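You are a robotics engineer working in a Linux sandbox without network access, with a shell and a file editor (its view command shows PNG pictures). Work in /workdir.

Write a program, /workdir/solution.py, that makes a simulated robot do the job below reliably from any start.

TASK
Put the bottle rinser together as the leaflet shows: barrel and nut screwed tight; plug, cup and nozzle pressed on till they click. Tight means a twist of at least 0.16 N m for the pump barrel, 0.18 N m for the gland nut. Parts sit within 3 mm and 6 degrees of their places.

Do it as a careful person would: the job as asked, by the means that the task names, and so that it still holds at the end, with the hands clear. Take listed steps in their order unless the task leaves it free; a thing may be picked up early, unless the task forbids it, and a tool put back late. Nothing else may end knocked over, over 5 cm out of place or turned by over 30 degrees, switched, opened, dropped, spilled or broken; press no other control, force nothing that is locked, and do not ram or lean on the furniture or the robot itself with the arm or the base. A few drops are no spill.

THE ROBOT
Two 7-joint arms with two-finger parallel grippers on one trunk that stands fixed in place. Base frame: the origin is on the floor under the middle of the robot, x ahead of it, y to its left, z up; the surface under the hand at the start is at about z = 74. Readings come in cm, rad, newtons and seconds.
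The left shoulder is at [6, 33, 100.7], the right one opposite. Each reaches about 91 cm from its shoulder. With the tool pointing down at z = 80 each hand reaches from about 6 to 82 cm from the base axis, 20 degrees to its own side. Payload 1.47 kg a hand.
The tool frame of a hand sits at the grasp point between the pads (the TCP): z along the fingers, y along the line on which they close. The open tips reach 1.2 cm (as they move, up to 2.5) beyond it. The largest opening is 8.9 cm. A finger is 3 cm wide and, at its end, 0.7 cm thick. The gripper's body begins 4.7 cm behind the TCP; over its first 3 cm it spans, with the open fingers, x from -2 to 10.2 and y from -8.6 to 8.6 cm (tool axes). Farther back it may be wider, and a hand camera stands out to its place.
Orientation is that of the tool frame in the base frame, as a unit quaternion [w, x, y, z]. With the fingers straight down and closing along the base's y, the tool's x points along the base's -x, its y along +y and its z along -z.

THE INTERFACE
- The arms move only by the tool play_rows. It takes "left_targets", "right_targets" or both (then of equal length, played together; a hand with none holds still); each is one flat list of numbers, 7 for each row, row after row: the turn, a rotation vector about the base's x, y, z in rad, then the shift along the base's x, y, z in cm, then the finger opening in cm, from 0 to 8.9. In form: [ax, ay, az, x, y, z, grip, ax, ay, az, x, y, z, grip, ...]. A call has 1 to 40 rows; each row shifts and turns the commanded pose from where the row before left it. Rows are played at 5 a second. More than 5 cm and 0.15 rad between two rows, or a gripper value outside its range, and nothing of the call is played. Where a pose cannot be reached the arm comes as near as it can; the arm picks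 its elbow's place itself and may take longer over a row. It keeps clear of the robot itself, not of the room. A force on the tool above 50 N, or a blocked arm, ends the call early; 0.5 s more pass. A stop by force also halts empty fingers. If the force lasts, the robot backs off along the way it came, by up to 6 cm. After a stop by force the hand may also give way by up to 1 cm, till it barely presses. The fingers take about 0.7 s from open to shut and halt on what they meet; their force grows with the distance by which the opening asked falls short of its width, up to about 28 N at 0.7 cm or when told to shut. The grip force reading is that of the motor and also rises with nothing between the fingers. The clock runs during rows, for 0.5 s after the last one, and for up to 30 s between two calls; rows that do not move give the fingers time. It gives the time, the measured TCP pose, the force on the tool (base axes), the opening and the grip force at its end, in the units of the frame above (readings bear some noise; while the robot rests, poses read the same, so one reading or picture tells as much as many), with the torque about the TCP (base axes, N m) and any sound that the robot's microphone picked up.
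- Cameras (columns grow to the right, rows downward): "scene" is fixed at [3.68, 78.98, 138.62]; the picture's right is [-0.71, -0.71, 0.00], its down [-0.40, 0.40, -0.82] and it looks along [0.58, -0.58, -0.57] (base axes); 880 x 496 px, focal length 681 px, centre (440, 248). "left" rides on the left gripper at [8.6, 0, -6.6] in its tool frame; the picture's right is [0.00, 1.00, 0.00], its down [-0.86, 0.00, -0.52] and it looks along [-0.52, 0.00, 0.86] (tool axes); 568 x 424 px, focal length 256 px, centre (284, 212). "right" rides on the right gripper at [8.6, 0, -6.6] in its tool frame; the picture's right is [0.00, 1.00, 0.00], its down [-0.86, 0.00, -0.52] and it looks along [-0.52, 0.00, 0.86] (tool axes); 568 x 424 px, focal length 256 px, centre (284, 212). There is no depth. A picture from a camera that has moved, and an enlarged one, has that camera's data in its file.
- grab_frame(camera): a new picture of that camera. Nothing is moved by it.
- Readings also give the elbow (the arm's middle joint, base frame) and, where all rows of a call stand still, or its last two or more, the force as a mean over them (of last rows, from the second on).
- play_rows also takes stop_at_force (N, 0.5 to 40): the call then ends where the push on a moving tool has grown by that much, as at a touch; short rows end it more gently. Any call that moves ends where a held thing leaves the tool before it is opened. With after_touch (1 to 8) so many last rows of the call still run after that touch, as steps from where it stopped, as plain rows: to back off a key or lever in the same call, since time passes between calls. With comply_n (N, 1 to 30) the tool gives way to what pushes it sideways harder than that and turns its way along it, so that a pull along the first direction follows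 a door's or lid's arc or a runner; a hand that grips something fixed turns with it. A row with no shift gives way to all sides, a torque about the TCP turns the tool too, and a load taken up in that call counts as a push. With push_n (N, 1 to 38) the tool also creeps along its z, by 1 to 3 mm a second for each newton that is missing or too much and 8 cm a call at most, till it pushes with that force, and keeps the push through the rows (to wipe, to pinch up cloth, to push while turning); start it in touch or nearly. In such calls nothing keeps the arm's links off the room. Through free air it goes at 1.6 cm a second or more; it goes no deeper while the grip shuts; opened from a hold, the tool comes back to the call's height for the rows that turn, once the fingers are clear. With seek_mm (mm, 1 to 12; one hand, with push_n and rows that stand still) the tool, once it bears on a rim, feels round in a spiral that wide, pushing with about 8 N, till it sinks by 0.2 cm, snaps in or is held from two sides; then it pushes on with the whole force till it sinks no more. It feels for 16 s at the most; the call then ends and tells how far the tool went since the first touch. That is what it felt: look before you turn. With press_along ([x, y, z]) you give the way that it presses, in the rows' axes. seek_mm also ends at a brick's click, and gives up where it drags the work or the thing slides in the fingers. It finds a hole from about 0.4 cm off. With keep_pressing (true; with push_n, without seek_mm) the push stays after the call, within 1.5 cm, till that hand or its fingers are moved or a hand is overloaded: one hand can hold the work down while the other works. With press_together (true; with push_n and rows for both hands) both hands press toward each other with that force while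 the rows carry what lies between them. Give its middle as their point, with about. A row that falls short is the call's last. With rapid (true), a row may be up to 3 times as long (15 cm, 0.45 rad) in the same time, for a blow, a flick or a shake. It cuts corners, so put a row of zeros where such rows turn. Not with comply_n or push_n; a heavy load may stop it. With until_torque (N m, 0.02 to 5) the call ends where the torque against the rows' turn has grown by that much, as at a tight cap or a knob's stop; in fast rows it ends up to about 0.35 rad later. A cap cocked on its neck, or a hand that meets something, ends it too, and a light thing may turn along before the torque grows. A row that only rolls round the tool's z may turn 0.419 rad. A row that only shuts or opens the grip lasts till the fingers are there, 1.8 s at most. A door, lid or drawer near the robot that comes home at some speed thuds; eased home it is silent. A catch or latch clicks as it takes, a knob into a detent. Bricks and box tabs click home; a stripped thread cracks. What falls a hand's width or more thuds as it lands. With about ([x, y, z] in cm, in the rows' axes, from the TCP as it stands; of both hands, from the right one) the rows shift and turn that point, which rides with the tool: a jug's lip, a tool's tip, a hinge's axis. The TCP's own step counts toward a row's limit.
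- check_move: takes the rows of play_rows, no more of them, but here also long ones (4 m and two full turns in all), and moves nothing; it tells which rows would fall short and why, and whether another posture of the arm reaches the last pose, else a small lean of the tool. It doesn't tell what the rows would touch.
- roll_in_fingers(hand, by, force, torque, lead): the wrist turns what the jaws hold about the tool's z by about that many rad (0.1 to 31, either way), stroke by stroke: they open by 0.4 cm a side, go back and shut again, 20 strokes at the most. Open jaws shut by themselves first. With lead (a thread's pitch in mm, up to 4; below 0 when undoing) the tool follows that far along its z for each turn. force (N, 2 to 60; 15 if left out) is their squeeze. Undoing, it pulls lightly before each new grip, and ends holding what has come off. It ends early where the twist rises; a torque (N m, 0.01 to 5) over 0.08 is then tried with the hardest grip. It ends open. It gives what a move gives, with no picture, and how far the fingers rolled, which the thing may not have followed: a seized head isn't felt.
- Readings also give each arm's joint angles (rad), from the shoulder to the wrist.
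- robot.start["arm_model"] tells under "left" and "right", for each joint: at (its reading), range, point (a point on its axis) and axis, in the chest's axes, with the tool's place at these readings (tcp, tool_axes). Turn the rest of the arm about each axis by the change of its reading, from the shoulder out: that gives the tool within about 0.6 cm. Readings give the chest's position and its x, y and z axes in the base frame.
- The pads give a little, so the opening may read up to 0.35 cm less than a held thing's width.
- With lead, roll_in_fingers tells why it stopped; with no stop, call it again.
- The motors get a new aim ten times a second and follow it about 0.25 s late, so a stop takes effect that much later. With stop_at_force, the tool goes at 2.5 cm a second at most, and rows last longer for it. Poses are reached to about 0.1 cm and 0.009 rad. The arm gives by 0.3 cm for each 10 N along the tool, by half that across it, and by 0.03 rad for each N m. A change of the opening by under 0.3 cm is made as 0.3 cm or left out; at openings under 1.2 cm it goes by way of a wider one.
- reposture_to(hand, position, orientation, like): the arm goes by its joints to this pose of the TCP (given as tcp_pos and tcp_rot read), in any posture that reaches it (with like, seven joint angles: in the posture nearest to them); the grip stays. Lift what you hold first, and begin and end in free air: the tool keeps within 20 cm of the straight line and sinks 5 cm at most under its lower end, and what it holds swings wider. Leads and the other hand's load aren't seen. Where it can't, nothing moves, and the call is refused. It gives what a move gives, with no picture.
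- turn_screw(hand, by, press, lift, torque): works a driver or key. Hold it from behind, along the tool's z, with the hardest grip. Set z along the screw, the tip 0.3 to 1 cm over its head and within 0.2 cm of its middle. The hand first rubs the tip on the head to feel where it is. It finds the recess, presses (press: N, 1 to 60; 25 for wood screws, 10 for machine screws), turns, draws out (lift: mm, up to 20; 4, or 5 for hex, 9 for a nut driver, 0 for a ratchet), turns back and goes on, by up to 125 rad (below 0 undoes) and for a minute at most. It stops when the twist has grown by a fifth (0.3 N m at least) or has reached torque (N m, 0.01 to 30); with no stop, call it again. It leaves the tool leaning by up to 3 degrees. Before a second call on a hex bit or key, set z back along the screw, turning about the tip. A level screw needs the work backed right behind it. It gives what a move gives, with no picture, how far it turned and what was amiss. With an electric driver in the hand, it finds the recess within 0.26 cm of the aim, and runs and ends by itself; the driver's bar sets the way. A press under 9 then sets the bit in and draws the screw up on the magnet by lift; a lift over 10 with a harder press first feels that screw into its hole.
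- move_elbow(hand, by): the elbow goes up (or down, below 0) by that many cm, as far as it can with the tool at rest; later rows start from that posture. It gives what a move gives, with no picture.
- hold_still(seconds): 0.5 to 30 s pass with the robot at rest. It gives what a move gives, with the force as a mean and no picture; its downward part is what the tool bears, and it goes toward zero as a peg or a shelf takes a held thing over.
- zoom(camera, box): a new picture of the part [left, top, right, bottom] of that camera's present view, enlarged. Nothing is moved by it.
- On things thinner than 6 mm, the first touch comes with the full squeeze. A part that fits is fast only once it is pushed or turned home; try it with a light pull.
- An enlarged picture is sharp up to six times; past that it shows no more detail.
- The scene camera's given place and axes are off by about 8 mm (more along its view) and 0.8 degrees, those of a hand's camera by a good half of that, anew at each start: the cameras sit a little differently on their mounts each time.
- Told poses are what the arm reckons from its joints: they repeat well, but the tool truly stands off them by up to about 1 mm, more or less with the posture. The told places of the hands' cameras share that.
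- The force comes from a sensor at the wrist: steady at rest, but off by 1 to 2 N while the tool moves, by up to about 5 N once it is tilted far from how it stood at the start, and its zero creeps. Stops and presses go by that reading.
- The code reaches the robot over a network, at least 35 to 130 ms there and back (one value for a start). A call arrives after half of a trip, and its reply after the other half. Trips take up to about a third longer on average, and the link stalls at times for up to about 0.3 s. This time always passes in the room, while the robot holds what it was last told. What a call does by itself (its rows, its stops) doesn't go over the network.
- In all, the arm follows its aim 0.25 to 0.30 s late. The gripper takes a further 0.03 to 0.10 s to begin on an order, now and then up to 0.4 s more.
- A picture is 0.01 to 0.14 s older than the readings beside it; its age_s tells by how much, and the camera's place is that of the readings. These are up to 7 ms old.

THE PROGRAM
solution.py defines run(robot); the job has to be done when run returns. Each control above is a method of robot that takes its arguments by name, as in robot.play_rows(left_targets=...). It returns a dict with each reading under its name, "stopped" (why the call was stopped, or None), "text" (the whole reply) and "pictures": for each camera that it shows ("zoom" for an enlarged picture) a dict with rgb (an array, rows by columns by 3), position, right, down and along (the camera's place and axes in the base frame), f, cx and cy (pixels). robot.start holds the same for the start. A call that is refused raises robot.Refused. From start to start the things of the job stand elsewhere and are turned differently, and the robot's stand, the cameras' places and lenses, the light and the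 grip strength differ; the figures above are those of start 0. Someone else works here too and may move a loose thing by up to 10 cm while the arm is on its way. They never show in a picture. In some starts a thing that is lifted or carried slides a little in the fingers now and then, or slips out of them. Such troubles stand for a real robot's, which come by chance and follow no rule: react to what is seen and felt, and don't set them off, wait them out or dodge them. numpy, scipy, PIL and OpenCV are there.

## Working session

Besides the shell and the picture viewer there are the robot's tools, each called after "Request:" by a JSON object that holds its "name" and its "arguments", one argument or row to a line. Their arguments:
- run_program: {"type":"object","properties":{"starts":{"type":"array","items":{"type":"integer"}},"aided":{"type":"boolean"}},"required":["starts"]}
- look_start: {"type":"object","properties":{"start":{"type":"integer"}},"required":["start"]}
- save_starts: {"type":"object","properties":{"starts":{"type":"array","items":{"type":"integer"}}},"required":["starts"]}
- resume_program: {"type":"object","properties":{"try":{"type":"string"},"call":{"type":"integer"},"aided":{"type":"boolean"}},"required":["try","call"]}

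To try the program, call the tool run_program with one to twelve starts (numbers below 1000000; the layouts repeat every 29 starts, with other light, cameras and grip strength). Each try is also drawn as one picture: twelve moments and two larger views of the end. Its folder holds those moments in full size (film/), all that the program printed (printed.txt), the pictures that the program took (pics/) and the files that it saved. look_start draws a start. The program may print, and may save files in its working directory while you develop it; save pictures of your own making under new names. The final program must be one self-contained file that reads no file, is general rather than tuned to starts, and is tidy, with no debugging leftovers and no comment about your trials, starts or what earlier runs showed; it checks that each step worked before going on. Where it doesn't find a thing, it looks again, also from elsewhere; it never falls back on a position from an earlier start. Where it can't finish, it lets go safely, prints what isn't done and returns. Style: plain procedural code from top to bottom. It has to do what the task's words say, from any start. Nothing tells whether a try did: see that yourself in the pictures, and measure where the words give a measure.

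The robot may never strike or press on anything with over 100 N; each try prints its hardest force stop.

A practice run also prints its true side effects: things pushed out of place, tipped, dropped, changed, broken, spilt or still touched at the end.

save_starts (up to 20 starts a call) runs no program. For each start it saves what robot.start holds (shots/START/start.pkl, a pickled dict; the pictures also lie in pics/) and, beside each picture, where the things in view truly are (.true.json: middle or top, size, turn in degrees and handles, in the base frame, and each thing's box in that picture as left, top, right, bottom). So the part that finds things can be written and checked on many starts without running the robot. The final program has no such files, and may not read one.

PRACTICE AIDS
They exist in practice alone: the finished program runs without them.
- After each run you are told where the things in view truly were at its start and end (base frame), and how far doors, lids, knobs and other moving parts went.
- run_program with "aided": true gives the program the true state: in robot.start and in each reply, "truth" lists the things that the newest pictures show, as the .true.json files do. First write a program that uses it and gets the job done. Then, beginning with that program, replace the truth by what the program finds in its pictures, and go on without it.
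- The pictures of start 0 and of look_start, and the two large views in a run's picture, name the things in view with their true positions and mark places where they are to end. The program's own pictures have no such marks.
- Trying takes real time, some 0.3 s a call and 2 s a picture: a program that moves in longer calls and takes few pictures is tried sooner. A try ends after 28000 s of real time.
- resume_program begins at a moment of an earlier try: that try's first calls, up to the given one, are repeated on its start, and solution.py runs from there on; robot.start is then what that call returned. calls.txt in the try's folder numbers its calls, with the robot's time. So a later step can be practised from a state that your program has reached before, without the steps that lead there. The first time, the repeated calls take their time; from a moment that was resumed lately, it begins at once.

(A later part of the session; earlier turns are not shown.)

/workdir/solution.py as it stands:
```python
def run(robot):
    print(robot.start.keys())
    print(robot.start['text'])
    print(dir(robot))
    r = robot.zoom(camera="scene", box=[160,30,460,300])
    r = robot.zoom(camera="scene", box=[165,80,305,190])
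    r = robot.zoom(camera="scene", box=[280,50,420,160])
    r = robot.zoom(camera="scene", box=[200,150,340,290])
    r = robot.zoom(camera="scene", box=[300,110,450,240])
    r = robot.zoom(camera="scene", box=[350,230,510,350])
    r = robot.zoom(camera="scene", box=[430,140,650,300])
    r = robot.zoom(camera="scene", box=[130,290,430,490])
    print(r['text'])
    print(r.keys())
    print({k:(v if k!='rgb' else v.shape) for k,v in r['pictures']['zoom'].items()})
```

View /workdir/tmp/m0.png

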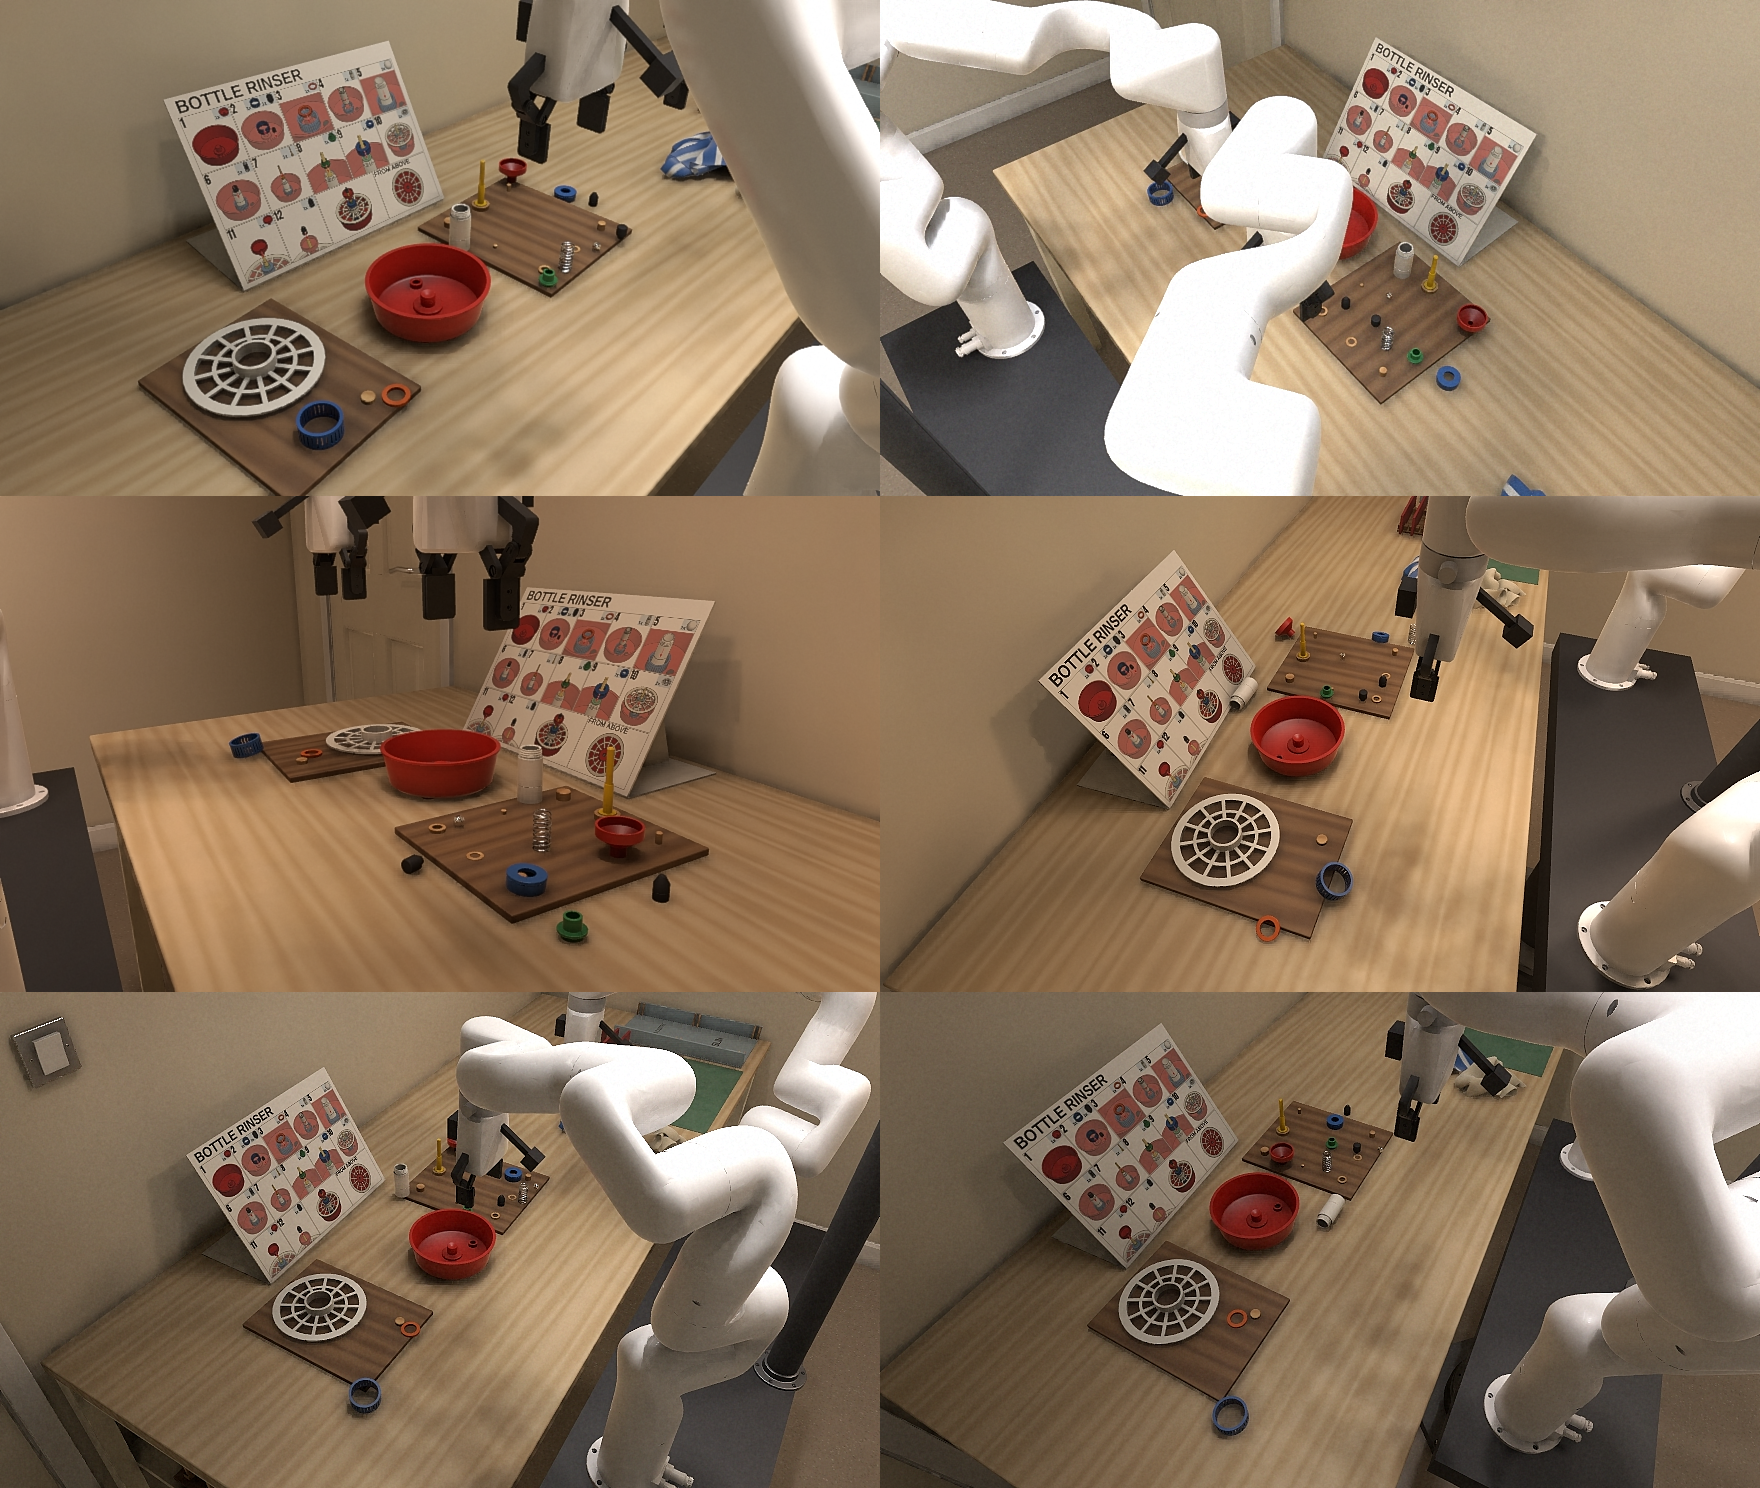

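View /workdir/tmp/m1.png

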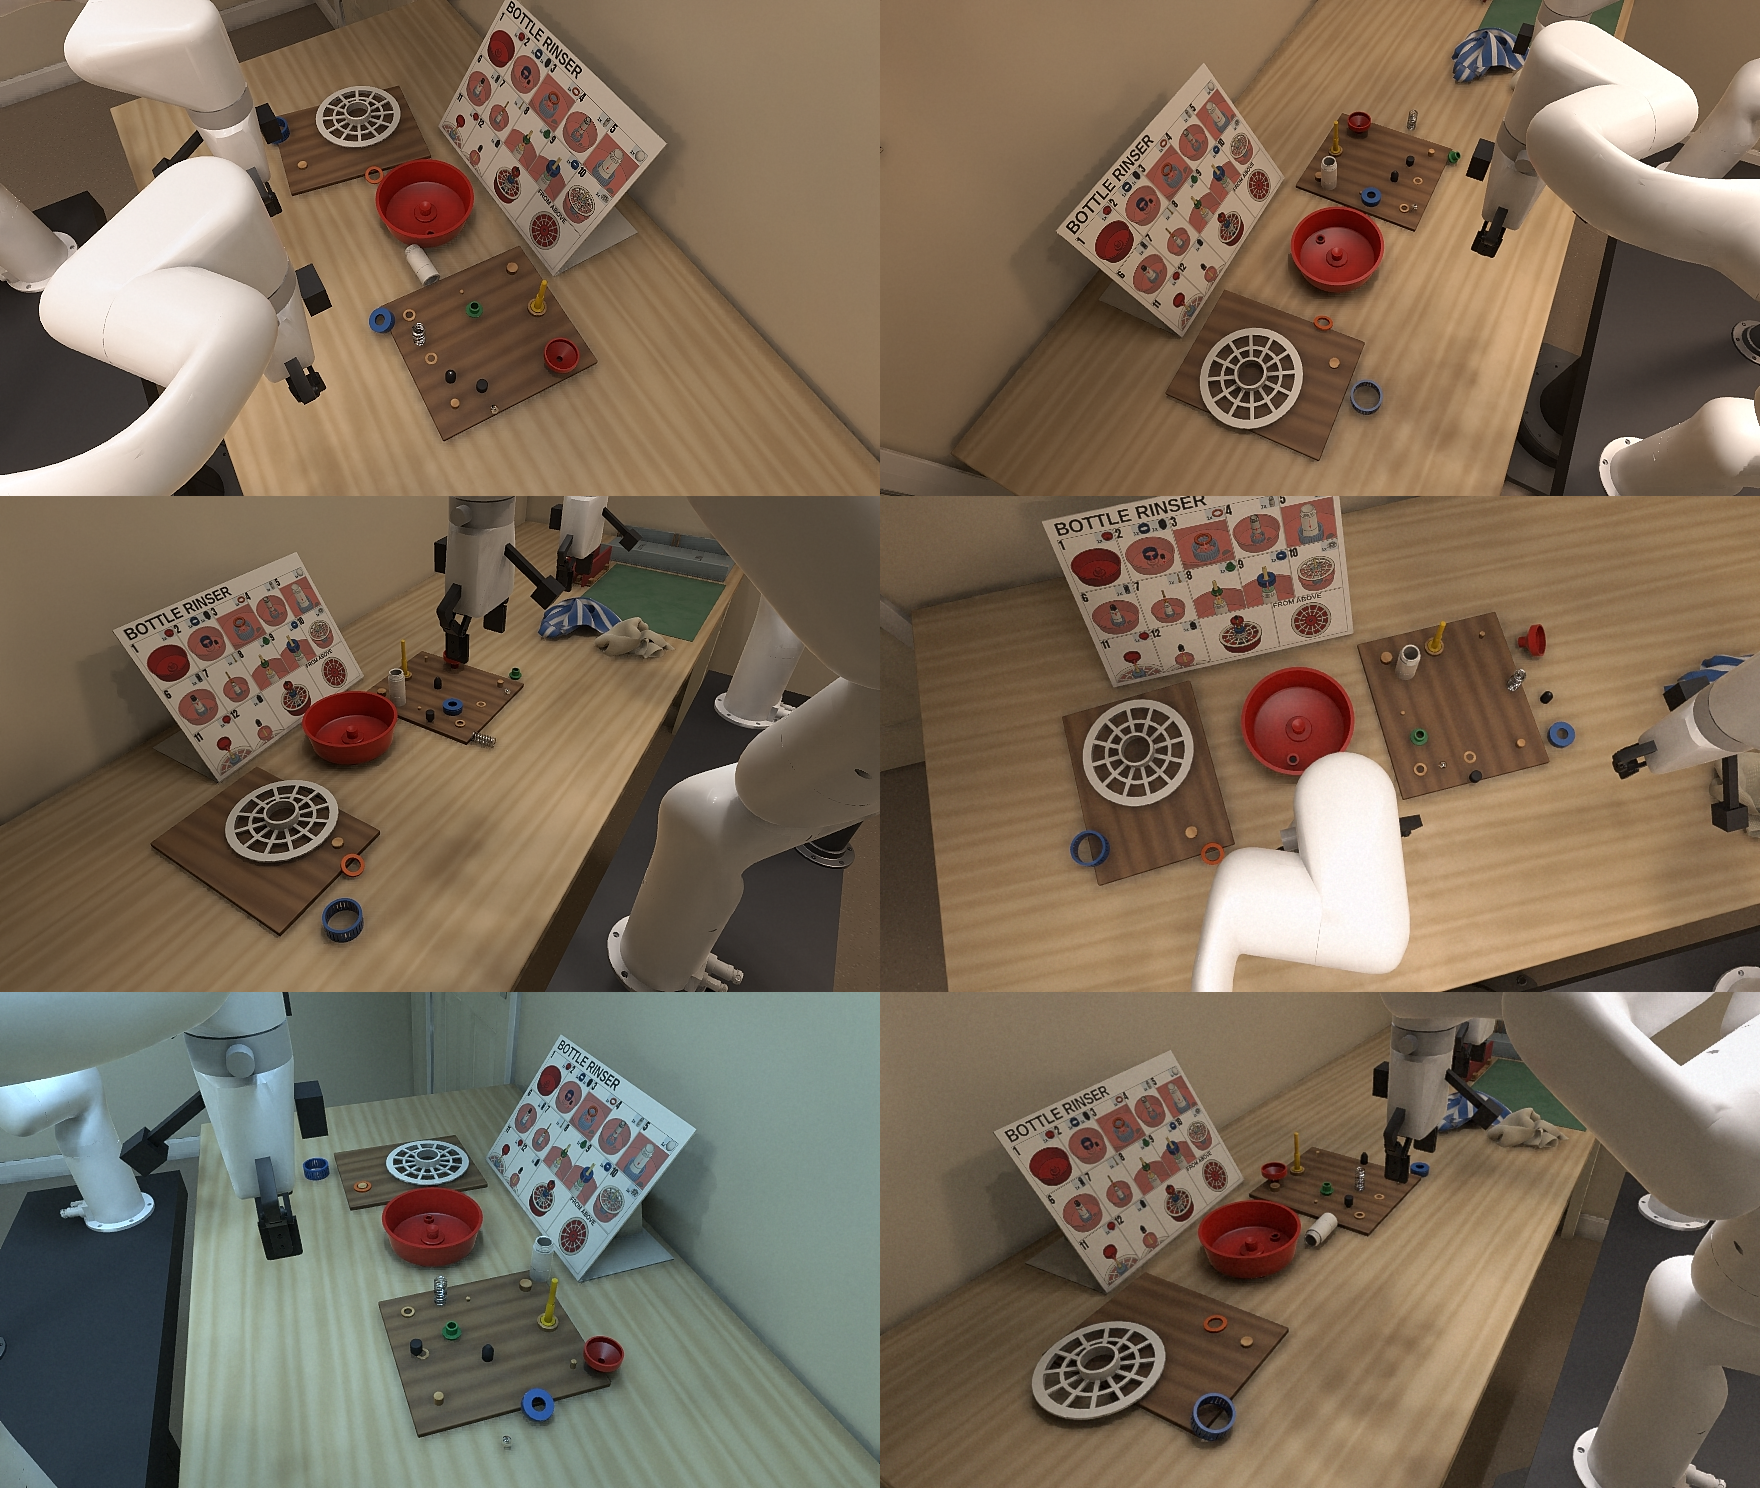

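```bash
cd /workdir; python3 -c "
import pickle, json, numpy as np
from collections import defaultdict
D=defaultdict(list)
for i in range(20):
    T={}
    for c in ['scene','left','right']:
        for t in json.load(open(f'shots/{i}/pics/000_{c}.true.json'))['things']: T[t['name']]=t
    for k,v in T.items():
        if 'tilt' in v: D[k].append((i,v))
for k,l in D.items():
    print(k, l[0][1]['size'], 'x',min(v['centre'][0] for i,v in l),max(v['centre'][0] for i,v in l),'y',min(v['centre'][1] for i,v in l),max(v['centre'][1] for i,v in l))
    print('    ', [(i,v['tilt'],v['foot_top_z']) for i,v in l if v['tilt']>0])
    print('    ', set(tuple(v['size']) for i,v in l), set(kk for i,v in l for kk in v))
print([v for i,v in D['pump barrel'] if v['tilt']>0])
print([(v['centre'],v['yaw']) for i,v in D['pump board']])
print([(v['centre'],v['yaw']) for i,v in D['grid board']])
print([(v['yaw']) for i,v in D['rinser bowl']])
"
```

```text
rinser bowl [17.9, 17.9, 6.0] x 55.1 72.3 y 2.8 23.6
     []
     {(17.9, 17.9, 6.0)} {'name', 'tilt', 'size', 'yaw', 'foot_top_z', 'centre', 'box'}
strainer ring [5.4, 5.4, 2.4] x 42.9 55.2 y 32.8 58.1
     [(2, 12, [73.8, 77.6]), (3, 20, [73.8, 78.3]), (4, 12, [73.9, 77.6]), (11, 22, [73.5, 78.7]), (12, 12, [74.0, 77.5]), (13, 16, [73.8, 77.9]), (14, 19, [73.8, 78.2]), (16, 12, [73.9, 77.6])]
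     {(5.4, 5.4, 2.4)} {'name', 'tilt', 'size', 'yaw', 'foot_top_z', 'centre'}
seal ring [3.6, 3.6, 0.5] x 48.6 67.4 y 19.9 48.2
     [(3, 24, [73.8, 76.1]), (6, 21, [74.0, 75.8]), (7, 25, [73.7, 76.3]), (8, 23, [73.9, 76.0]), (9, 27, [73.8, 76.2])]
     {(3.6, 3.6, 0.5)} {'name', 'tilt', 'size', 'yaw', 'foot_top_z', 'centre', 'box'}
valve ball [1.4, 1.4, 1.4] x 50.1 67.3 y -35.5 0.8
     []
     {(1.4, 1.4, 1.4)} {'name', 'tilt', 'size', 'yaw', 'foot_top_z', 'centre', 'box'}
spring [2.2, 2.1, 4.5] x 47.0 69.7 y -37.5 6.2
     [(8, 90, [74.0, 76.1]), (12, 90, [74.0, 76.1])]
     {(2.2, 2.1, 4.5)} {'name', 'tilt', 'size', 'yaw', 'foot_top_z', 'centre', 'box'}
plunger [2.2, 2.2, 9.5] x 72.9 78.7 y -24.2 -3.1
     []
     {(2.2, 2.2, 9.5)} {'name', 'tilt', 'size', 'yaw', 'foot_top_z', 'centre', 'box'}
guide bush [2.9, 2.9, 2.2] x 49.9 69.2 y -36.0 6.7
     [(7, 39, [73.5, 77.5]), (15, 36, [73.6, 77.4])]
     {(2.9, 2.9, 2.2)} {'name', 'tilt', 'size', 'yaw', 'foot_top_z', 'centre', 'box'}
drip grid [18.0, 18.0, 2.4] x 63.9 75.8 y 29.1 52.9
     []
     {(18.0, 18.0, 2.4)} {'name', 'tilt', 'size', 'yaw', 'foot_top_z', 'centre', 'box'}
drain plug [1.8, 1.8, 2.4] x 46.9 64.7 y -34.1 6.7
     [(2, 90, [73.8, 75.9])]
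     {(1.8, 1.8, 2.4)} {'name', 'tilt', 'size', 'yaw', 'foot_top_z', 'centre', 'box'}
pump barrel [3.4, 3.4, 7.5] x 52.1 81.0 y -25.4 9.8
     [(3, 91, [73.5, 77.8]), (4, 1, [75.0, 82.5]), (5, 90, [74.0, 77.4]), (6, 91, [73.3, 78.1]), (11, 90, [73.6, 77.8]), (16, 90, [73.6, 77.8]), (17, 91, [73.5, 77.8])]
     {(3.4, 3.4, 7.5)} {'name', 'tilt', 'size', 'yaw', 'foot_top_z', 'centre', 'box'}
gland nut [4.2, 4.2, 1.6] x 53.4 69.0 y -38.4 1.9
     [(2, 4, [74.9, 76.9]), (3, 21, [73.8, 77.2]), (6, 25, [73.6, 77.6]), (10, 23, [73.7, 77.4]), (13, 24, [74.0, 77.2]), (14, 24, [73.8, 77.4]), (18, 14, [73.8, 76.8])]
     {(4.2, 4.2, 1.6)} {'name', 'tilt', 'size', 'yaw', 'foot_top_z', 'centre', 'box'}
bottle cup [5.4, 5.1, 3.6] x 66.5 80.9 y -35.7 1.8
     [(3, 55, [72.0, 79.6]), (9, 55, [71.7, 79.8]), (13, 55, [71.7, 79.8]), (17, 55, [72.0, 79.6])]
     {(5.4, 5.1, 3.6)} {'name', 'tilt', 'size', 'yaw', 'foot_top_z', 'centre', 'box'}
spray nozzle [1.7, 1.7, 2.6] x 51.3 67.8 y -35.5 -1.5
     []
     {(1.7, 1.7, 2.6)} {'name', 'tilt', 'size', 'yaw', 'foot_top_z', 'centre', 'box'}
pump board [25.0, 28.0, 2.4] x 62.9 68.7 y -23.8 -3.6
     []
     {(25.0, 28.0, 2.4)} {'name', 'tilt', 'size', 'yaw', 'foot_top_z', 'centre', 'box'}
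grid board [22.0, 29.0, 1.7] x 59.4 67.4 y 29.3 41.5
     []
     {(22.0, 29.0, 1.7)} {'name', 'tilt', 'size', 'yaw', 'foot_top_z', 'centre', 'box'}
[{'name': 'pump barrel', 'centre': [81.0, 2.8, 75.7], 'size': [3.4, 3.4, 7.5], 'yaw': -2.0, 'tilt': 91, 'foot_top_z': [73.5, 77.8], 'box': [351, 308, 385, 324]}, {'name': 'pump barrel', 'centre': [76.1, -7.9, 78.7], 'size': [3.4, 3.4, 7.5], 'yaw': -120.0, 'tilt': 1, 'foot_top_z': [75.0, 82.5]}, {'name': 'pump barrel', 'centre': [52.1, 9.8, 75.7], 'size': [3.4, 3.4, 7.5], 'yaw': -179.0, 'tilt': 90, 'foot_top_z': [74.0, 77.4], 'box': [411, 172, 469, 194]}, {'name': 'pump barrel', 'centre': [65.6, -2.6, 75.7], 'size': [3.4, 3.4, 7.5], 'yaw': -180.0, 'tilt': 91, 'foot_top_z': [73.3, 78.1], 'box': [362, 255, 408, 274]}, {'name': 'pump barrel', 'centre': [62.7, 8.4, 75.7], 'size': [3.4, 3.4, 7.5], 'yaw': -179.0, 'tilt': 90, 'foot_top_z': [73.6, 77.8], 'box': [468, 226, 534, 248]}, {'name': 'pump barrel', 'centre': [70.4, 7.5, 75.7], 'size': [3.4, 3.4, 7.5], 'yaw': 171.0, 'tilt': 90, 'foot_top_z': [73.6, 77.8], 'box': [444, 282, 499, 306]}, {'name': 'pump barrel', 'centre': [55.4, -1.8, 75.7], 'size': [3.4, 3.4, 7.5], 'yaw': 4.0, 'tilt': 91, 'foot_top_z': [73.5, 77.8], 'box': [436, 188, 498, 214]}]
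[([62.9, -3.6, 75.2], -88.0), ([63.5, -9.0, 75.2], -90.0), ([63.5, -19.0, 75.2], -90.0), ([63.3, -19.9, 75.2], -89.0), ([64.1, -8.7, 75.2], -90.0), ([68.7, -19.1, 75.2], -93.0), ([68.5, -9.0, 75.2], -90.0), ([63.5, -4.0, 75.2], -90.0), ([63.5, -4.0, 75.2], -90.0), ([63.5, -19.0, 75.2], -90.0), ([68.6, -8.9, 75.2], -91.0), ([63.5, -9.0, 75.2], -90.0), ([63.5, -19.0, 75.2], -90.0), ([68.5, -9.0, 75.2], -90.0), ([68.5, -9.0, 75.2], -90.0), ([63.5, -9.0, 75.2], -90.0), ([64.0, -18.5, 75.2], -91.0), ([62.9, -23.8, 75.2], -92.0)]
[([64.0, 41.5, 74.8], -90.0), ([59.4, 29.3, 74.8], -93.0), ([64.0, 36.5, 74.8], -90.0), ([64.0, 31.5, 74.8], -90.0), ([67.4, 33.0, 74.8], -100.0), ([67.0, 40.7, 74.8], -93.0)]
[-3.0, -89.0, -2.0, 89.0, -93.0, -91.0, -87.0, -4.0, 86.0, 178.0, 103.0, -86.0, 179.0, -4.0, 93.0, -83.0, -2.0, -83.0, -169.0, 77.0]
```

```bash
cd /workdir; mkdir -p dev; cat > dev/base.py <<'EOF'
import numpy as np, time, os, pickle
from scipy.spatial.transform import Rotation as Rot
DOWN = np.diag([-1.0, 1.0, -1.0])
S = {}
def rotz(a): return Rot.from_rotvec([0,0,a]).as_matrix()
def rotv(v): return Rot.from_rotvec(v).as_matrix()
def note(r):
    for k,v in r.items():
        if k not in ('pictures',): S[k]=v
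    return r
def pose(h):
    q=S[h+'_tcp_rot']
    return np.array(S[h+'_tcp_pos'],float), Rot.from_quat([q[1],q[2],q[3],q[0]]).as_matrix()
GR={'left':8.9,'right':8.9}
def go(robot,h,p=None,R=None,grip=None,step=4.0,astep=0.14,**kw):
    p0,R0=pose(h)
    p=p0 if p is None else np.array(p,float)
    R=R0 if R is None else R
    if grip is not None: GR[h]=grip
    rv=Rot.from_matrix(R@R0.T).as_rotvec()
    n=int(max(1,np.ceil(np.linalg.norm(p-p0)/step),np.ceil(np.linalg.norm(rv)/astep)))
    row=[float(x) for x in list(rv/n)+list((p-p0)/n)+[GR[h]]]
    while n>0:
        m=min(n,40); n-=m
        r=note(robot.play_rows(**{h+'_targets':row*m},**kw))
        if r['stopped']: print('STOP',r['stopped']); break
    p1,R1=pose(h)
    print(h,'t',S['time'],'at',p1.round(2),'err',(p1-p).round(2),np.degrees(Rot.from_matrix(R1@R.T).as_rotvec()).round(2),'gap',S[h+'_finger_gap'],'F',S[h+'_contact_force'])
    return r
CAMP=np.array([8.6,0,-6.6]); CAMR=np.array([[0,1,0],[-0.856,0,-0.517],[-0.517,0,0.856]]).T
def view_pose(target,dist,az,elev):
    """camera at dist from target, looking along azimuth az and down by elev"""
    al=np.array([np.cos(az)*np.cos(elev),np.sin(az)*np.cos(elev),-np.sin(elev)])
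    right=np.array([-np.sin(az),np.cos(az),0]); down=np.cross(al,right)
    Rc=np.array([right,down,al]).T
    R=Rot.from_matrix(Rc@CAMR.T).as_matrix()
    return np.array(target)-al*dist-R@CAMP, R
def proj(pic,P):
    d=np.array(P)-pic['position']
    z=d@pic['along']
    return np.array([pic['cx']+pic['f']*(d@pic['right'])/z, pic['cy']+pic['f']*(d@pic['down'])/z]).T,z
def truth(r): return {t['name']:t for t in r['truth']}
EOF
cat > dev/e1.py <<'EOF'
def run(robot):
    print(os.getcwd(), os.listdir('.'), os.cpu_count(), os.path.exists('/workdir/dev/base.py'))
    note(robot.start)
    t=time.time()
    r=go(robot,'right',[45,-15,92],DOWN); print(r['text']); print(r.keys(), r.get('pictures',{}).keys(), time.time()-t)
    t=time.time()
    r=robot.grab_frame(camera='right'); print(r['text'], r.keys(), time.time()-t)
    t=time.time()
    r=robot.zoom(camera='right',box=[200,200,294.7,270.7]); print(r['text'], r.keys(), time.time()-t, {k:(v if k!='rgb' else v.shape) for k,v in r['pictures']['zoom'].items()})
    r=robot.zoom(camera='right',box=[200,200,270,270]); print(r['text'], r.keys(), time.time()-t, {k:(v if k!='rgb' else v.shape) for k,v in r['pictures']['zoom'].items()})
    r=robot.zoom(camera='right',box=[0,0,568,424]); print(r['text'], r.keys(), time.time()-t, {k:(v if k!='rgb' else v.shape) for k,v in r['pictures']['zoom'].items()})
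    r=robot.check_move(right_targets=[0,0,0,40,0,-10,8.9, 0,0,0,5,0,0,8.9, 0,0,0,5,0,0,8.9]); print(r)
    r=robot.check_move(right_targets=[0,0,1.5,0,0,0,8.9]*4); print(r)
    t=time.time()
    r=robot.hold_still(seconds=1); print(r['text'], time.time()-t)
    for g in [6,4,2,1,0]:
        t=time.time()
        r=go(robot,'right',grip=g); print(time.time()-t, r['right_finger_force'])
        robot.grab_frame(camera='right')
EOF
cat dev/base.py dev/e1.py > solution.py
```

```text
(no output)
```

Request:
{"name": "run_program", "arguments": {
  "starts": [0],
  "aided": true
}}

```text
start 0: the program ran to its end; ended at 9 s after 18 calls; force stops 0; side effects: none; picture: runs/003_start0/film.png
truly, at the start (base frame, cm): rinser bowl middle [59.6, 23.6, 77.0], turned -3.0 degrees; strainer ring middle [51.6, 49.2, 76.2], turned -166.0 degrees; seal ring middle [49.5, 39.2, 75.2], turned 151.0 degrees; valve ball middle [50.3, -6.5, 75.7], turned 16.0 degrees; spring middle [50.8, 1.6, 77.2], turned 90.0 degrees; plunger middle [72.9, -3.1, 79.7], turned 92.0 degrees; guide bush middle [50.4, 6.7, 76.1], turned 131.0 degrees; drip grid middle [66.2, 48.6, 76.2], turned 96.0 degrees; drain plug middle [49.4, -12.5, 76.2], turned 104.0 degrees; pump barrel middle [66.8, 9.0, 78.7], turned -173.0 degrees; gland nut middle [65.2, -18.5, 74.8], turned -101.0 degrees; bottle cup middle [75.4, -15.1, 76.8], turned -84.0 degrees; spray nozzle middle [59.9, -20.1, 75.3], turned -49.0 degrees; pump board middle [62.9, -3.6, 75.2], turned -88.0 degrees; muslin middle [35.0, -48.3, 75.9], its own corners [[25.5, -52.3, 74.1], [29.8, -45.0, 74.1], [40.3, -45.8, 74.1], [34.4, -55.4, 74.2]], 23% lying open
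truly, at the end (base frame, cm): rinser bowl middle [59.6, 23.6, 77.0], turned -3.0 degrees; strainer ring middle [51.6, 49.2, 76.2], turned -166.0 degrees; seal ring middle [49.5, 39.2, 75.2], turned 151.0 degrees; valve ball middle [50.3, -6.5, 75.7], turned 16.0 degrees; spring middle [50.8, 1.6, 77.2], turned 90.0 degrees; plunger middle [72.9, -3.1, 79.7], turned 92.0 degrees; guide bush middle [50.4, 6.7, 76.1], turned 131.0 degrees; drip grid middle [66.2, 48.6, 76.2], turned 96.0 degrees; drain plug middle [49.4, -12.5, 76.2], turned 104.0 degrees; pump barrel middle [66.8, 9.0, 78.7], turned -173.0 degrees; gland nut middle [65.2, -18.5, 74.8], turned -101.0 degrees; bottle cup middle [75.4, -15.1, 76.8], turned -84.0 degrees; spray nozzle middle [59.9, -20.1, 75.3], turned -49.0 degrees; pump board middle [62.9, -3.6, 75.2], turned -88.0 degrees; muslin middle [35.0, -48.3, 75.9], its own corners [[25.5, -52.3, 74.1], [29.8, -45.0, 74.1], [40.3, -45.8, 74.1], [34.4, -55.4, 74.2]], 23% lying open; blue glass cloth middle [52.6, -50.7, 76.0], its own corners [[52.3, -51.0, 74.1], [57.0, -39.0, 75.8], [57.8, -43.5, 77.1], [42.7, -56.3, 74.1]], 22% lying open
ame': 'gland nut', 'centre': [65.2, -18.5, 74.8], 'size': [4.2, 4.2, 1.6], 'yaw': -101.0, 'tilt': 0, 'foot_top_z': [74.0, 75.6]}, {'name': 'bottle cup', 'centre': [75.4, -15.1, 76.8], 'size': [5.4, 5.1, 3.6], 'yaw': -84.0, 'tilt': 0, 'foot_top_z': [75.0, 78.6]}, {'name': 'spray nozzle', 'centre': [59.9, -20.1, 75.3], 'size': [1.7, 1.7, 2.6], 'yaw': -49.0, 'tilt': 0, 'foot_top_z': [74.0, 76.6]}, {'name': 'pump board', 'centre': [62.9, -3.6, 75.2], 'size': [25.0, 28.0, 2.4], 'yaw': -88.0, 'tilt': 0, 'foot_top_z': [74.0, 76.4]}, {'name': 'muslin', 'centre': [35.0, -48.3, 75.9], 'corners': [[25.5, -52.3, 74.1],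 [36.1, -56.2, 74.1], [43.2, -43.3, 74.9], [38.0, -40.0, 74.1]], 'top_z': 80.2, 'own_corners': [[25.5, -52.3, 74.1], [29.8, -45.0, 74.1], [40.3, -45.8, 74.1], [34.4, -55.4, 74.2]], 'lies_open': 0.23}, {'name': 'blue glass cloth', 'centre': [52.6, -50.7, 76.0], 'corners': [[40.2, -57.1, 74.9], [44.8, -59.9, 74.3], [60.2, -48.8, 74.1], [57.0, -39.0, 75.8]], 'top_z': 80.2, 'own_corners': [[52.3, -51.0, 74.1], [57.0, -39.0, 75.8], [57.8, -43.5, 77.1], [42.7, -56.3, 74.1]], 'lies_open': 0.22}], 'pictures': {}}
time: 3.0
left_tcp_pos: [38.28, 26.04, 110.24]
left_tcp_rot: [0.0, -0.001, 1.0, 0.0]
left_contact_force: [0.0, 0.1, 0.1]
left_mean force: [0.01, -0.07, 0.09]
left_torque: [-0.02, 0.01, 0.01]
left_finger_gap: 8.88
left_finger_force: 0.1
left_joint angles: [1.11, -0.651, -0.606, 2.1, -0.353, 1.6, -2.545]
left_elbow: [2.31, 47.2, 126.59]
right_tcp_pos: [45.05, -14.98, 92.01]
right_tcp_rot: [0.0, 0.0, 1.0, 0.0]
right_contact_force: [0.0, 0.2, 0.1]
right_mean force: [0.02, 0.2, 0.12]
right_torque: [-0.03, 0.0, 0.0]
right_finger_gap: 8.88
right_finger_force: 0.0
right_joint angles: [1.477, -0.145, -1.019, 2.264, -0.15, 0.96, -2.592]
right_elbow: [10.29, -34.91, 130.1]
chest position: [0.01, -0.01, 100.7]
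chest axes: [[1.0, 0.0, 0.0], [0.0, 1.0, 0.0], [0.0, 0.0, 1.0]] 0.619204044342041
right t 4.2 at [ 45.05 -14.98  92.01] err [-0.02  0.05  0.  ] [ 0.11 -0.11  0.  ] gap 6.0 F [0.1, 0.2, 0.2]
0.5231389999389648 0.1
right t 5.2 at [ 45.05 -14.98  92.01] err [0. 0. 0.] [0. 0. 0.] gap 4.0 F [0.0, 0.2, 0.1]
0.4722883701324463 0.1
right t 6.5 at [ 45.05 -14.98  92.01] err [0. 0. 0.] [0. 0. 0.] gap 2.0 F [0.0, 0.2, 0.1]
0.5575909614562988 0.1
right t 7.5 at [ 45.05 -14.98  92.01] err [0. 0. 0.] [0. 0. 0.] gap 1.0 F [0.0, 0.2, 0.1]
0.48210716247558594 0.0
right t 8.5 at [ 45.05 -14.98  92.01] err [0. 0. 0.] [0. 0. 0.] gap 0.0 F [0.0, 0.1, 0.2]
0.5029828548431396 22.5
```

```bash
cd /workdir; cut -c1-700 runs/003_start0/printed.txt | head -50; cat runs/003_start0/calls.txt | cut -c1-200; ls runs/003_start0/pics
```

```text
/workdir/runs/003_start0 ['.link', 'solution.py', 'printed.txt', 'pics'] 2 True
right t 1.2 at [ 45.07 -15.03  92.01] err [ 0.07 -0.03  0.01] [-0.11  0.11  0.  ] gap 8.88 F [0.2, 0.1, 0.1]
time: 1.2
left_tcp_pos: [38.28, 26.04, 110.24]
left_tcp_rot: [0.001, -0.001, 1.0, 0.0]
left_contact_force: [0.1, -0.2, 0.1]
left_torque: [0.04, 0.03, 0.01]
left_finger_gap: 8.88
left_finger_force: 0.0
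left_joint angles: [1.11, -0.651, -0.606, 2.1, -0.353, 1.6, -2.545]
left_elbow: [2.31, 47.2, 126.59]
right_tcp_pos: [45.07, -15.03, 92.01]
right_tcp_rot: [-0.001, 0.0, 1.0, -0.001]
right_contact_force: [0.2, 0.1, 0.1]
right_torque: [-0.02, 0.01, 0.0]
right_finger_gap: 8.88
right_finger_force: 0.1
right_joint angles: [1.478, -0.141, -1.021, 2.262, -0.147, 0.962, -2.595]
right_elbow: [10.31, -34.79, 130.09]
right joints allow a turn about the tool's z of: [5.585, -1.047]
chest position: [0.01, -0.01, 100.7]
chest axes: [[1.0, 0.0, 0.0], [0.0, 1.0, 0.0], [0.0, 0.0, 1.0]]
dict_keys(['stopped', 'text', 'time', 'left_tcp_pos', 'left_tcp_rot', 'left_contact_force', 'left_torque', 'left_finger_gap', 'left_finger_force', 'left_joint angles', 'left_elbow', 'right_tcp_pos', 'right_tcp_rot', 'right_contact_force', 'right_torque', 'right_finger_gap', 'right_finger_force', 'right_joint angles', 'right_elbow', "right joints allow a turn about the tool's z of", 'chest position', 'chest axes', 'truth', 'pictures']) dict_keys([]) 0.6093857288360596
taken dict_keys(['stopped', 'text', 'taken', 'truth', 'pictures']) 0.42611265182495117
6.00 times; it has an f, cx and cy of its own dict_keys(['stopped', 'text', '6.00 times; it has an f, cx and cy of its own', 'truth', 'pictures']) 0.30912327766418457 {'position': array([ 36.5 , -15.  ,  98.64]), 'right': array([-5.0e-04,  1.0e+00, -1.6e-03]), 'down': array([0.8562, 0.0013, 0.5166]), 'along': array([ 0.5166, -0.0012, -0.8562]), 'f': 1536.4, 'cx': 503.8, 'cy': 72.0, 'age_s': 0.035, 'rgb': (424, 568, 3)}
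6.06 times; it has an f, cx and cy of its own dict_keys(['stopped', 'text', '6.06 times; it has an f, cx and cy of its own', 'truth', 'pictures']) 0.6081790924072266 {'position': array([ 36.49, -14.99,  98.64]), 'right': array([-6.0e-04,  1.0e+00, -1.5e-03]), 'down': array([0.856 , 0.0013, 0.517 ]), 'along': array([ 0.517 , -0.0009, -0.856 ]), 'f': 1551.8, 'cx': 580.8, 'cy': 72.7, 'age_s': 0.052, 'rgb': (424, 568, 3)}
1.00 times; it has an f, cx and cy of its own dict_keys(['stopped', 'text', '1.00 times; it has an f, cx and cy of its own', 'truth', 'pictures']) 0.9325258731842041 {'position': array([ 36.49, -14.99,  98.64]), 'right': array([-7.0e-04,  1.0e+00, -1.3e-03]), 'down': array([0.8558, 0.0013, 0.5173]), 'along': array([ 5.173e-01, -8.000e-04, -8.558e-01]), 'f': 256.2, 'cx': 284.0, 'cy': 212.0, 'age_s': 0.035, 'rgb': (424, 568, 3)}
{'stopped': None, 'text': 'right hand would fall short: row 1, 2, 3 (row 1: the arm is stretched; short by 9.7 cm and 0.0 rad; no clear posture reaches the last pose from here)', 'right hand would fall short': 'row 1, 2, 3 (row 1: the arm is stretched; short by 9.7 cm and 0.0 rad; no clear posture reaches the last pose from here)', 'truth': [{'name': 'rinser bowl', 'centre': [59.6, 23.6, 77.0], 'size': [17.9, 17.9, 6.0], 'yaw': -3.0, 'tilt': 0, 'foot_top_z': [74.0, 80.0]}, {'name': 'strainer ring', 'centre': [51.6, 49.2, 76.2], 'size': [5.4, 5.4, 2.4], 'yaw': -166.0, 'tilt': 0, 'foot_top_z': [75.0, 77.4]}, {'name': 'seal ring', 'centre': [49.5, 39.2, 75.2], 'size': [3.6, 3.6, 0.5], 'yaw': 15
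{'stopped': None, 'text': 'right hand would fall short: row 1, 2, 3 (row 1: joint 7 at its end (1 is at the shoulder); short by 0.0 cm and 0.175 rad; another posture of the arm reaches the last pose)', 'right hand would fall short': 'row 1, 2, 3 (row 1: joint 7 at its end (1 is at the shoulder); short by 0.0 cm and 0.175 rad; another posture of the arm reaches the last pose)', 'truth': [{'name': 'rinser bowl', 'centre': [59.6, 23.6, 77.0], 'size': [17.9, 17.9, 6.0], 'yaw': -3.0, 'tilt': 0, 'foot_top_z': [74.0, 80.0]}, {'name': 'strainer ring', 'centre': [51.6, 49.2, 76.2], 'size': [5.4, 5.4, 2.4], 'yaw': -166.0, 'tilt': 0, 'foot_top_z': [75.0, 77.4]}, {'name': 'seal ring', 'centre': [49.5, 3
time: 3.0
left_tcp_pos: [38.28, 26.04, 110.24]
left_tcp_rot: [0.0, -0.001, 1.0, 0.0]
left_contact_force: [0.0, 0.1, 0.1]
left_mean force: [0.01, -0.07, 0.09]
left_torque: [-0.02, 0.01, 0.01]
left_finger_gap: 8.88
left_finger_force: 0.1
left_joint angles: [1.11, -0.651, -0.606, 2.1, -0.353, 1.6, -2.545]
left_elbow: [2.31, 47.2, 126.59]
right_tcp_pos: [45.05, -14.98, 92.01]
right_tcp_rot: [0.0, 0.0, 1.0, 0.0]
right_contact_force: [0.0, 0.2, 0.1]
right_mean force: [0.02, 0.2, 0.12]
right_torque: [-0.03, 0.0, 0.0]
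right_finger_gap: 8.88
right_finger_force: 0.0
right_joint angles: [1.477, -0.145, -1.019, 2.264, -0.15, 0.96, -2.592]
right_elbow: [10.29, -34.91, 130.1]
chest position: [0.01, -0.01, 100.7]
chest axes: [[1.0, 0.0, 0.0], [0.0, 1.0, 0.0], [0.0, 0.0, 1.0]] 0.619204044342041
1 1.2 s play_rows
2 1.2 s grab_frame
3 1.3 s zoom
4 1.3 s zoom
5 1.4 s zoom
6 1.4 s check_move
7 1.5 s check_move
8 3.0 s hold_still
9 4.2 s play_rows
10 4.2 s grab_frame
11 5.2 s play_rows
12 5.3 s grab_frame
13 6.5 s play_rows
14 6.5 s grab_frame
15 7.5 s play_rows
16 7.5 s grab_frame
17 8.5 s play_rows
18 8.6 s grab_frame
000_left.json
000_left.png
000_right.json
000_right.png
000_scene.json
000_scene.png
002_right.json
002_right.png
003_zoom.json
003_zoom.png
004_zoom.json
004_zoom.png
005_zoom.json
005_zoom.png
010_right.json
010_right.png
013_right.json
013_right.png
015_right.json
015_right.png
017_right.json
017_right.png
019_right.json
019_right.png
```

```bash
cd /workdir; cat >> dev/base.py <<'EOF'
from PIL import Image
def save(pic,name):
    Image.fromarray(pic['rgb']).save(name+'.png')
    pickle.dump(dict(pic,state={k:v for k,v in S.items() if 'tcp' in k or 'joint a' in k or 'gap' in k}),open(name+'.pkl','wb'))
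def snap(robot,cam,P,rad,name=None):
    if cam=='scene': pic=robot.start['pictures']['scene']; W,H=880,496
    else:
        p,R=pose(cam); Rc=R@CAMR; W,H=568,424
        pic=dict(position=p+R@CAMP,right=Rc[:,0],down=Rc[:,1],along=Rc[:,2],f=robot.start['pictures'][cam]['f'],cx=284,cy=212)
    uv,z=proj(pic,P)
    hh=max(pic['f']*rad/z,H/12); hw=hh*W/H
    u=np.clip(uv[0],hw,W-hw); v=np.clip(uv[1],hh,H-hh)
    out=robot.zoom(camera=cam,box=[float(max(0,u-hw)),float(max(0,v-hh)),float(min(W,u+hw)),float(min(H,v+hh))])['pictures']['zoom']
    if name: save(out,name)
    return out
EOF
cat > dev/e2.py <<'EOF'
def run(robot):
    note(robot.start)
    T=truth(robot.start)
    go(robot,'left',[35,45,105],DOWN)
    def two(h,n,az,P=None,rad=None,dist=20):
        P=np.array(T[n]['centre']) if P is None else np.array(P)
        rad=rad or max(T[n]['size'])*0.6+0.5
        for e in (60,15):
            p,R=view_pose(P,dist,np.radians(az),np.radians(e))
            go(robot,h,[p[0],p[1],max(p[2],94)],R)
            go(robot,h,p,R)
            robot.hold_still(seconds=0.5)
            snap(robot,h,P,rad,n.replace(' ','_')+f'_{e}')
            go(robot,h,[p[0],p[1],max(p[2],94)],R)
    two('right','drain plug',0,dist=16)
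    two('right','valve ball',0,dist=16)
    two('right','spring',0,dist=16)
    two('right','guide bush',0,dist=16)
    two('right','spray nozzle',10,dist=18)
    two('right','gland nut',45,dist=18)
    two('right','bottle cup',55,dist=20)
    two('right','plunger',15,dist=35)
    two('right','pump barrel',10,dist=30)
    go(robot,'right',[40,-25,100],DOWN)
    two('left','seal ring',0,dist=16)
    two('left','strainer ring',0,dist=16)
    two('left','drip grid',-30,dist=30,rad=8)
    for e,d in ((85,25),(60,22),(42,22)):
        P=np.array(T['rinser bowl']['centre'])+[0,0,-1]
        p,R=view_pose(P,d,0,np.radians(e))
        go(robot,'left',[p[0],p[1],max(p[2],94)],R);go(robot,'left',p,R)
        robot.hold_still(seconds=0.5)
        snap(robot,'left',P,11,f'bowl_{e}')
        snap(robot,'left',P,3,f'boss_{e}')
        snap(robot,'left',P+[4,-3,-0.5],3,f'drain_{e}')
    p,R=view_pose(P,28,0,np.radians(5))
    go(robot,'left',[p[0],p[1],94],R);go(robot,'left',p,R)
    robot.hold_still(seconds=0.5)
    snap(robot,'left',P,8,f'bowl_5')
EOF
cat dev/base.py dev/e2.py > solution.py
cat > dev/mont.py <<'EOF'
import sys, numpy as np
from PIL import Image, ImageDraw
out,cols,scale=sys.argv[1],int(sys.argv[2]),float(sys.argv[3])
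ims=[]
for f in sys.argv[4:]:
    im=Image.open(f).convert('RGB'); im=im.resize((int(568*scale),int(568*scale*im.height/im.width)),Image.LANCZOS)
    ImageDraw.Draw(im).text((3,3),f.split('/')[-1],fill=(255,255,0)); ims.append(im)
W=max(i.width for i in ims);H=max(i.height for i in ims)
M=Image.new('RGB',(W*cols,H*((len(ims)+cols-1)//cols)))
for k,i in enumerate(ims): M.paste(i,(k%cols*W,k//cols*H))
M.save(out)
EOF
```

```text
(no output)
```

Request:
{"name": "run_program", "arguments": {
  "starts": [0],
  "aided": true
}}

```text
start 0: the program ran to its end; ended at 158 s after 144 calls; force stops 0; side effects: none; picture: runs/004_start0/film.png
truly, at the start (base frame, cm): rinser bowl middle [59.6, 23.6, 77.0], turned -3.0 degrees; strainer ring middle [51.6, 49.2, 76.2], turned -166.0 degrees; seal ring middle [49.5, 39.2, 75.2], turned 151.0 degrees; valve ball middle [50.3, -6.5, 75.7], turned 16.0 degrees; spring middle [50.8, 1.6, 77.2], turned 90.0 degrees; plunger middle [72.9, -3.1, 79.7], turned 92.0 degrees; guide bush middle [50.4, 6.7, 76.1], turned 131.0 degrees; drip grid middle [66.2, 48.6, 76.2], turned 96.0 degrees; drain plug middle [49.4, -12.5, 76.2], turned 104.0 degrees; pump barrel middle [66.8, 9.0, 78.7], turned -173.0 degrees; gland nut middle [65.2, -18.5, 74.8], turned -101.0 degrees; bottle cup middle [75.4, -15.1, 76.8], turned -84.0 degrees; spray nozzle middle [59.9, -20.1, 75.3], turned -49.0 degrees; pump board middle [62.9, -3.6, 75.2], turned -88.0 degrees; muslin middle [35.0, -48.3, 75.9], its own corners [[25.5, -52.3, 74.1], [29.8, -45.0, 74.1], [40.3, -45.8, 74.1], [34.4, -55.4, 74.2]], 23% lying open
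truly, at the end (base frame, cm): rinser bowl middle [59.6, 23.6, 77.0], turned -3.0 degrees; strainer ring middle [51.6, 49.2, 76.2], turned -166.0 degrees; seal ring middle [49.5, 39.2, 75.2], turned 151.0 degrees; valve ball middle [50.3, -6.5, 75.7], turned 16.0 degrees; spring middle [50.8, 1.6, 77.2], turned 90.0 degrees; plunger middle [72.9, -3.1, 79.7], turned 92.0 degrees; guide bush middle [50.4, 6.7, 76.1], turned 131.0 degrees; drip grid middle [66.2, 48.6, 76.2], turned 96.0 degrees; drain plug middle [49.4, -12.5, 76.2], turned 104.0 degrees; pump barrel middle [66.8, 9.0, 78.7], turned -173.0 degrees; gland nut middle [65.2, -18.5, 74.8], turned -101.0 degrees; bottle cup middle [75.4, -15.1, 76.8], turned -84.0 degrees; spray nozzle middle [59.9, -20.1, 75.3], turned -49.0 degrees; grid board middle [61.7, 48.1, 74.8], turned -84.0 degrees; muslin middle [35.0, -48.3, 75.9], its own corners [[25.5, -52.3, 74.1], [29.8, -45.0, 74.1], [40.3, -45.8, 74.1], [34.4, -55.4, 74.2]], 23% lying open; pump board middle [62.9, -3.6, 75.2], turned -88.0 degrees
-0.1]
left t 114.8 at [44.79 39.13 94.  ] err [-0.03 -0.07  0.  ] [-0.45  0.29  0.19] gap 8.88 F [0.2, -0.8, -0.6]
left t 116.2 at [44.87 39.19 80.5 ] err [ 0.05 -0.01 -0.04] [-0.15 -0.18  0.06] gap 8.88 F [0.5, -0.6, 0.4]
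left t 118.8 at [44.81 39.18 94.  ] err [-0.01 -0.02  0.  ] [ 0.38  0.29 -0.34] gap 8.88 F [0.2, -0.3, -0.2]
left t 121.4 at [52.05 49.31 94.09] err [-0.02  0.11  0.09] [-0.23 -0.33  0.  ] gap 8.88 F [0.6, -0.3, 0.1]
left t 123.4 at [52.21 49.15 83.31] err [ 0.14 -0.05  0.02] [ 0.23 -0.1  -0.  ] gap 8.88 F [0.3, -0.4, 0.1]
left t 126.0 at [52.02 49.17 94.03] err [-0.05 -0.03  0.03] [-0.    0.02 -0.11] gap 8.88 F [0.4, -0.1, 0.6]
left t 127.9 at [46.91 49.27 93.95] err [-0.01  0.07 -0.05] [-0.09  0.29  0.21] gap 8.88 F [0.0, -0.3, 0.3]
left t 129.3 at [47.   49.13 81.49] err [ 0.08 -0.07 -0.05] [-0.15 -0.18  0.06] gap 8.88 F [-0.2, -0.8, -0.2]
left t 131.9 at [46.86 49.24 94.05] err [-0.06  0.04  0.05] [-0.04  0.07  0.11] gap 8.88 F [0.1, -0.5, 0.0]
left t 134.3 at [55.84 51.07 94.86] err [-4.7  -0.8  -0.55] [ -3.58 -14.36   9.38] gap 8.88 F [0.7, -0.3, 0.3]
left t 135.9 at [55.93 50.98 94.88] err [-4.61 -0.89 -0.53] [ -3.72 -14.44   9.38] gap 8.88 F [0.3, 0.0, 0.4]
left t 137.9 at [56.02 51.07 94.9 ] err [-4.52 -0.8  -0.51] [ -3.72 -14.44   9.38] gap 8.88 F [0.2, -0.2, 0.1]
left t 138.7 at [56.01 51.05 94.9 ] err [ 5.58 -6.65  0.9 ] [15.35 26.37 10.29] gap 8.88 F [0.3, -0.2, 0.1]
left t 139.4 at [56.   51.05 94.76] err [ 5.57 -6.65  9.59] [15.24 26.4  10.25] gap 8.88 F [0.2, -0.1, 0.1]
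left t 141.4 at [56.   51.06 94.76] err [ 5.57 -6.64  0.76] [15.27 26.51 10.24] gap 8.88 F [0.3, -0.1, -0.1]
left t 143.6 at [62.22 23.87 93.96] err [-0.02  0.27 -0.04] [-0.34  0.11  0.55] gap 8.88 F [0.7, 1.0, 0.3]
left t 144.4 at [62.18 23.27 91.21] err [-0.06 -0.33  0.02] [ 0.12 -0.25 -0.5 ] gap 8.88 F [0.4, -0.9, 0.2]
left t 147.4 at [57.11 23.67 93.95] err [ 0.04  0.07 -0.05] [0.   0.02 0.  ] gap 8.88 F [0.2, -0.6, -0.1]
left t 148.4 at [57.07 23.55 88.3 ] err [ 0.   -0.05  0.02] [0.   0.13 0.  ] gap 8.88 F [0.3, -0.2, 0.3]
left t 151.1 at [53.31 23.7  94.03] err [-0.09  0.1   0.03] [ 0.08 -0.27  0.24] gap 8.88 F [0.1, -0.6, -0.4]
left t 152.1 at [53.48 23.54 86.95] err [ 0.08 -0.06  0.05] [ 0.16  0.07 -0.32] gap 8.88 F [0.0, -0.4, 0.0]
left t 155.3 at [42.06 23.59 93.99] err [-0.05 -0.01 -0.01] [-0.05  0.38 -0.15] gap 8.88 F [0.2, -0.2, 0.3]
left t 156.7 at [42.13 23.67 81.48] err [ 0.02  0.07 -0.01] [-0.05 -0.29  0.1 ] gap 8.88 F [-0.2, -1.1, -0.2]
```

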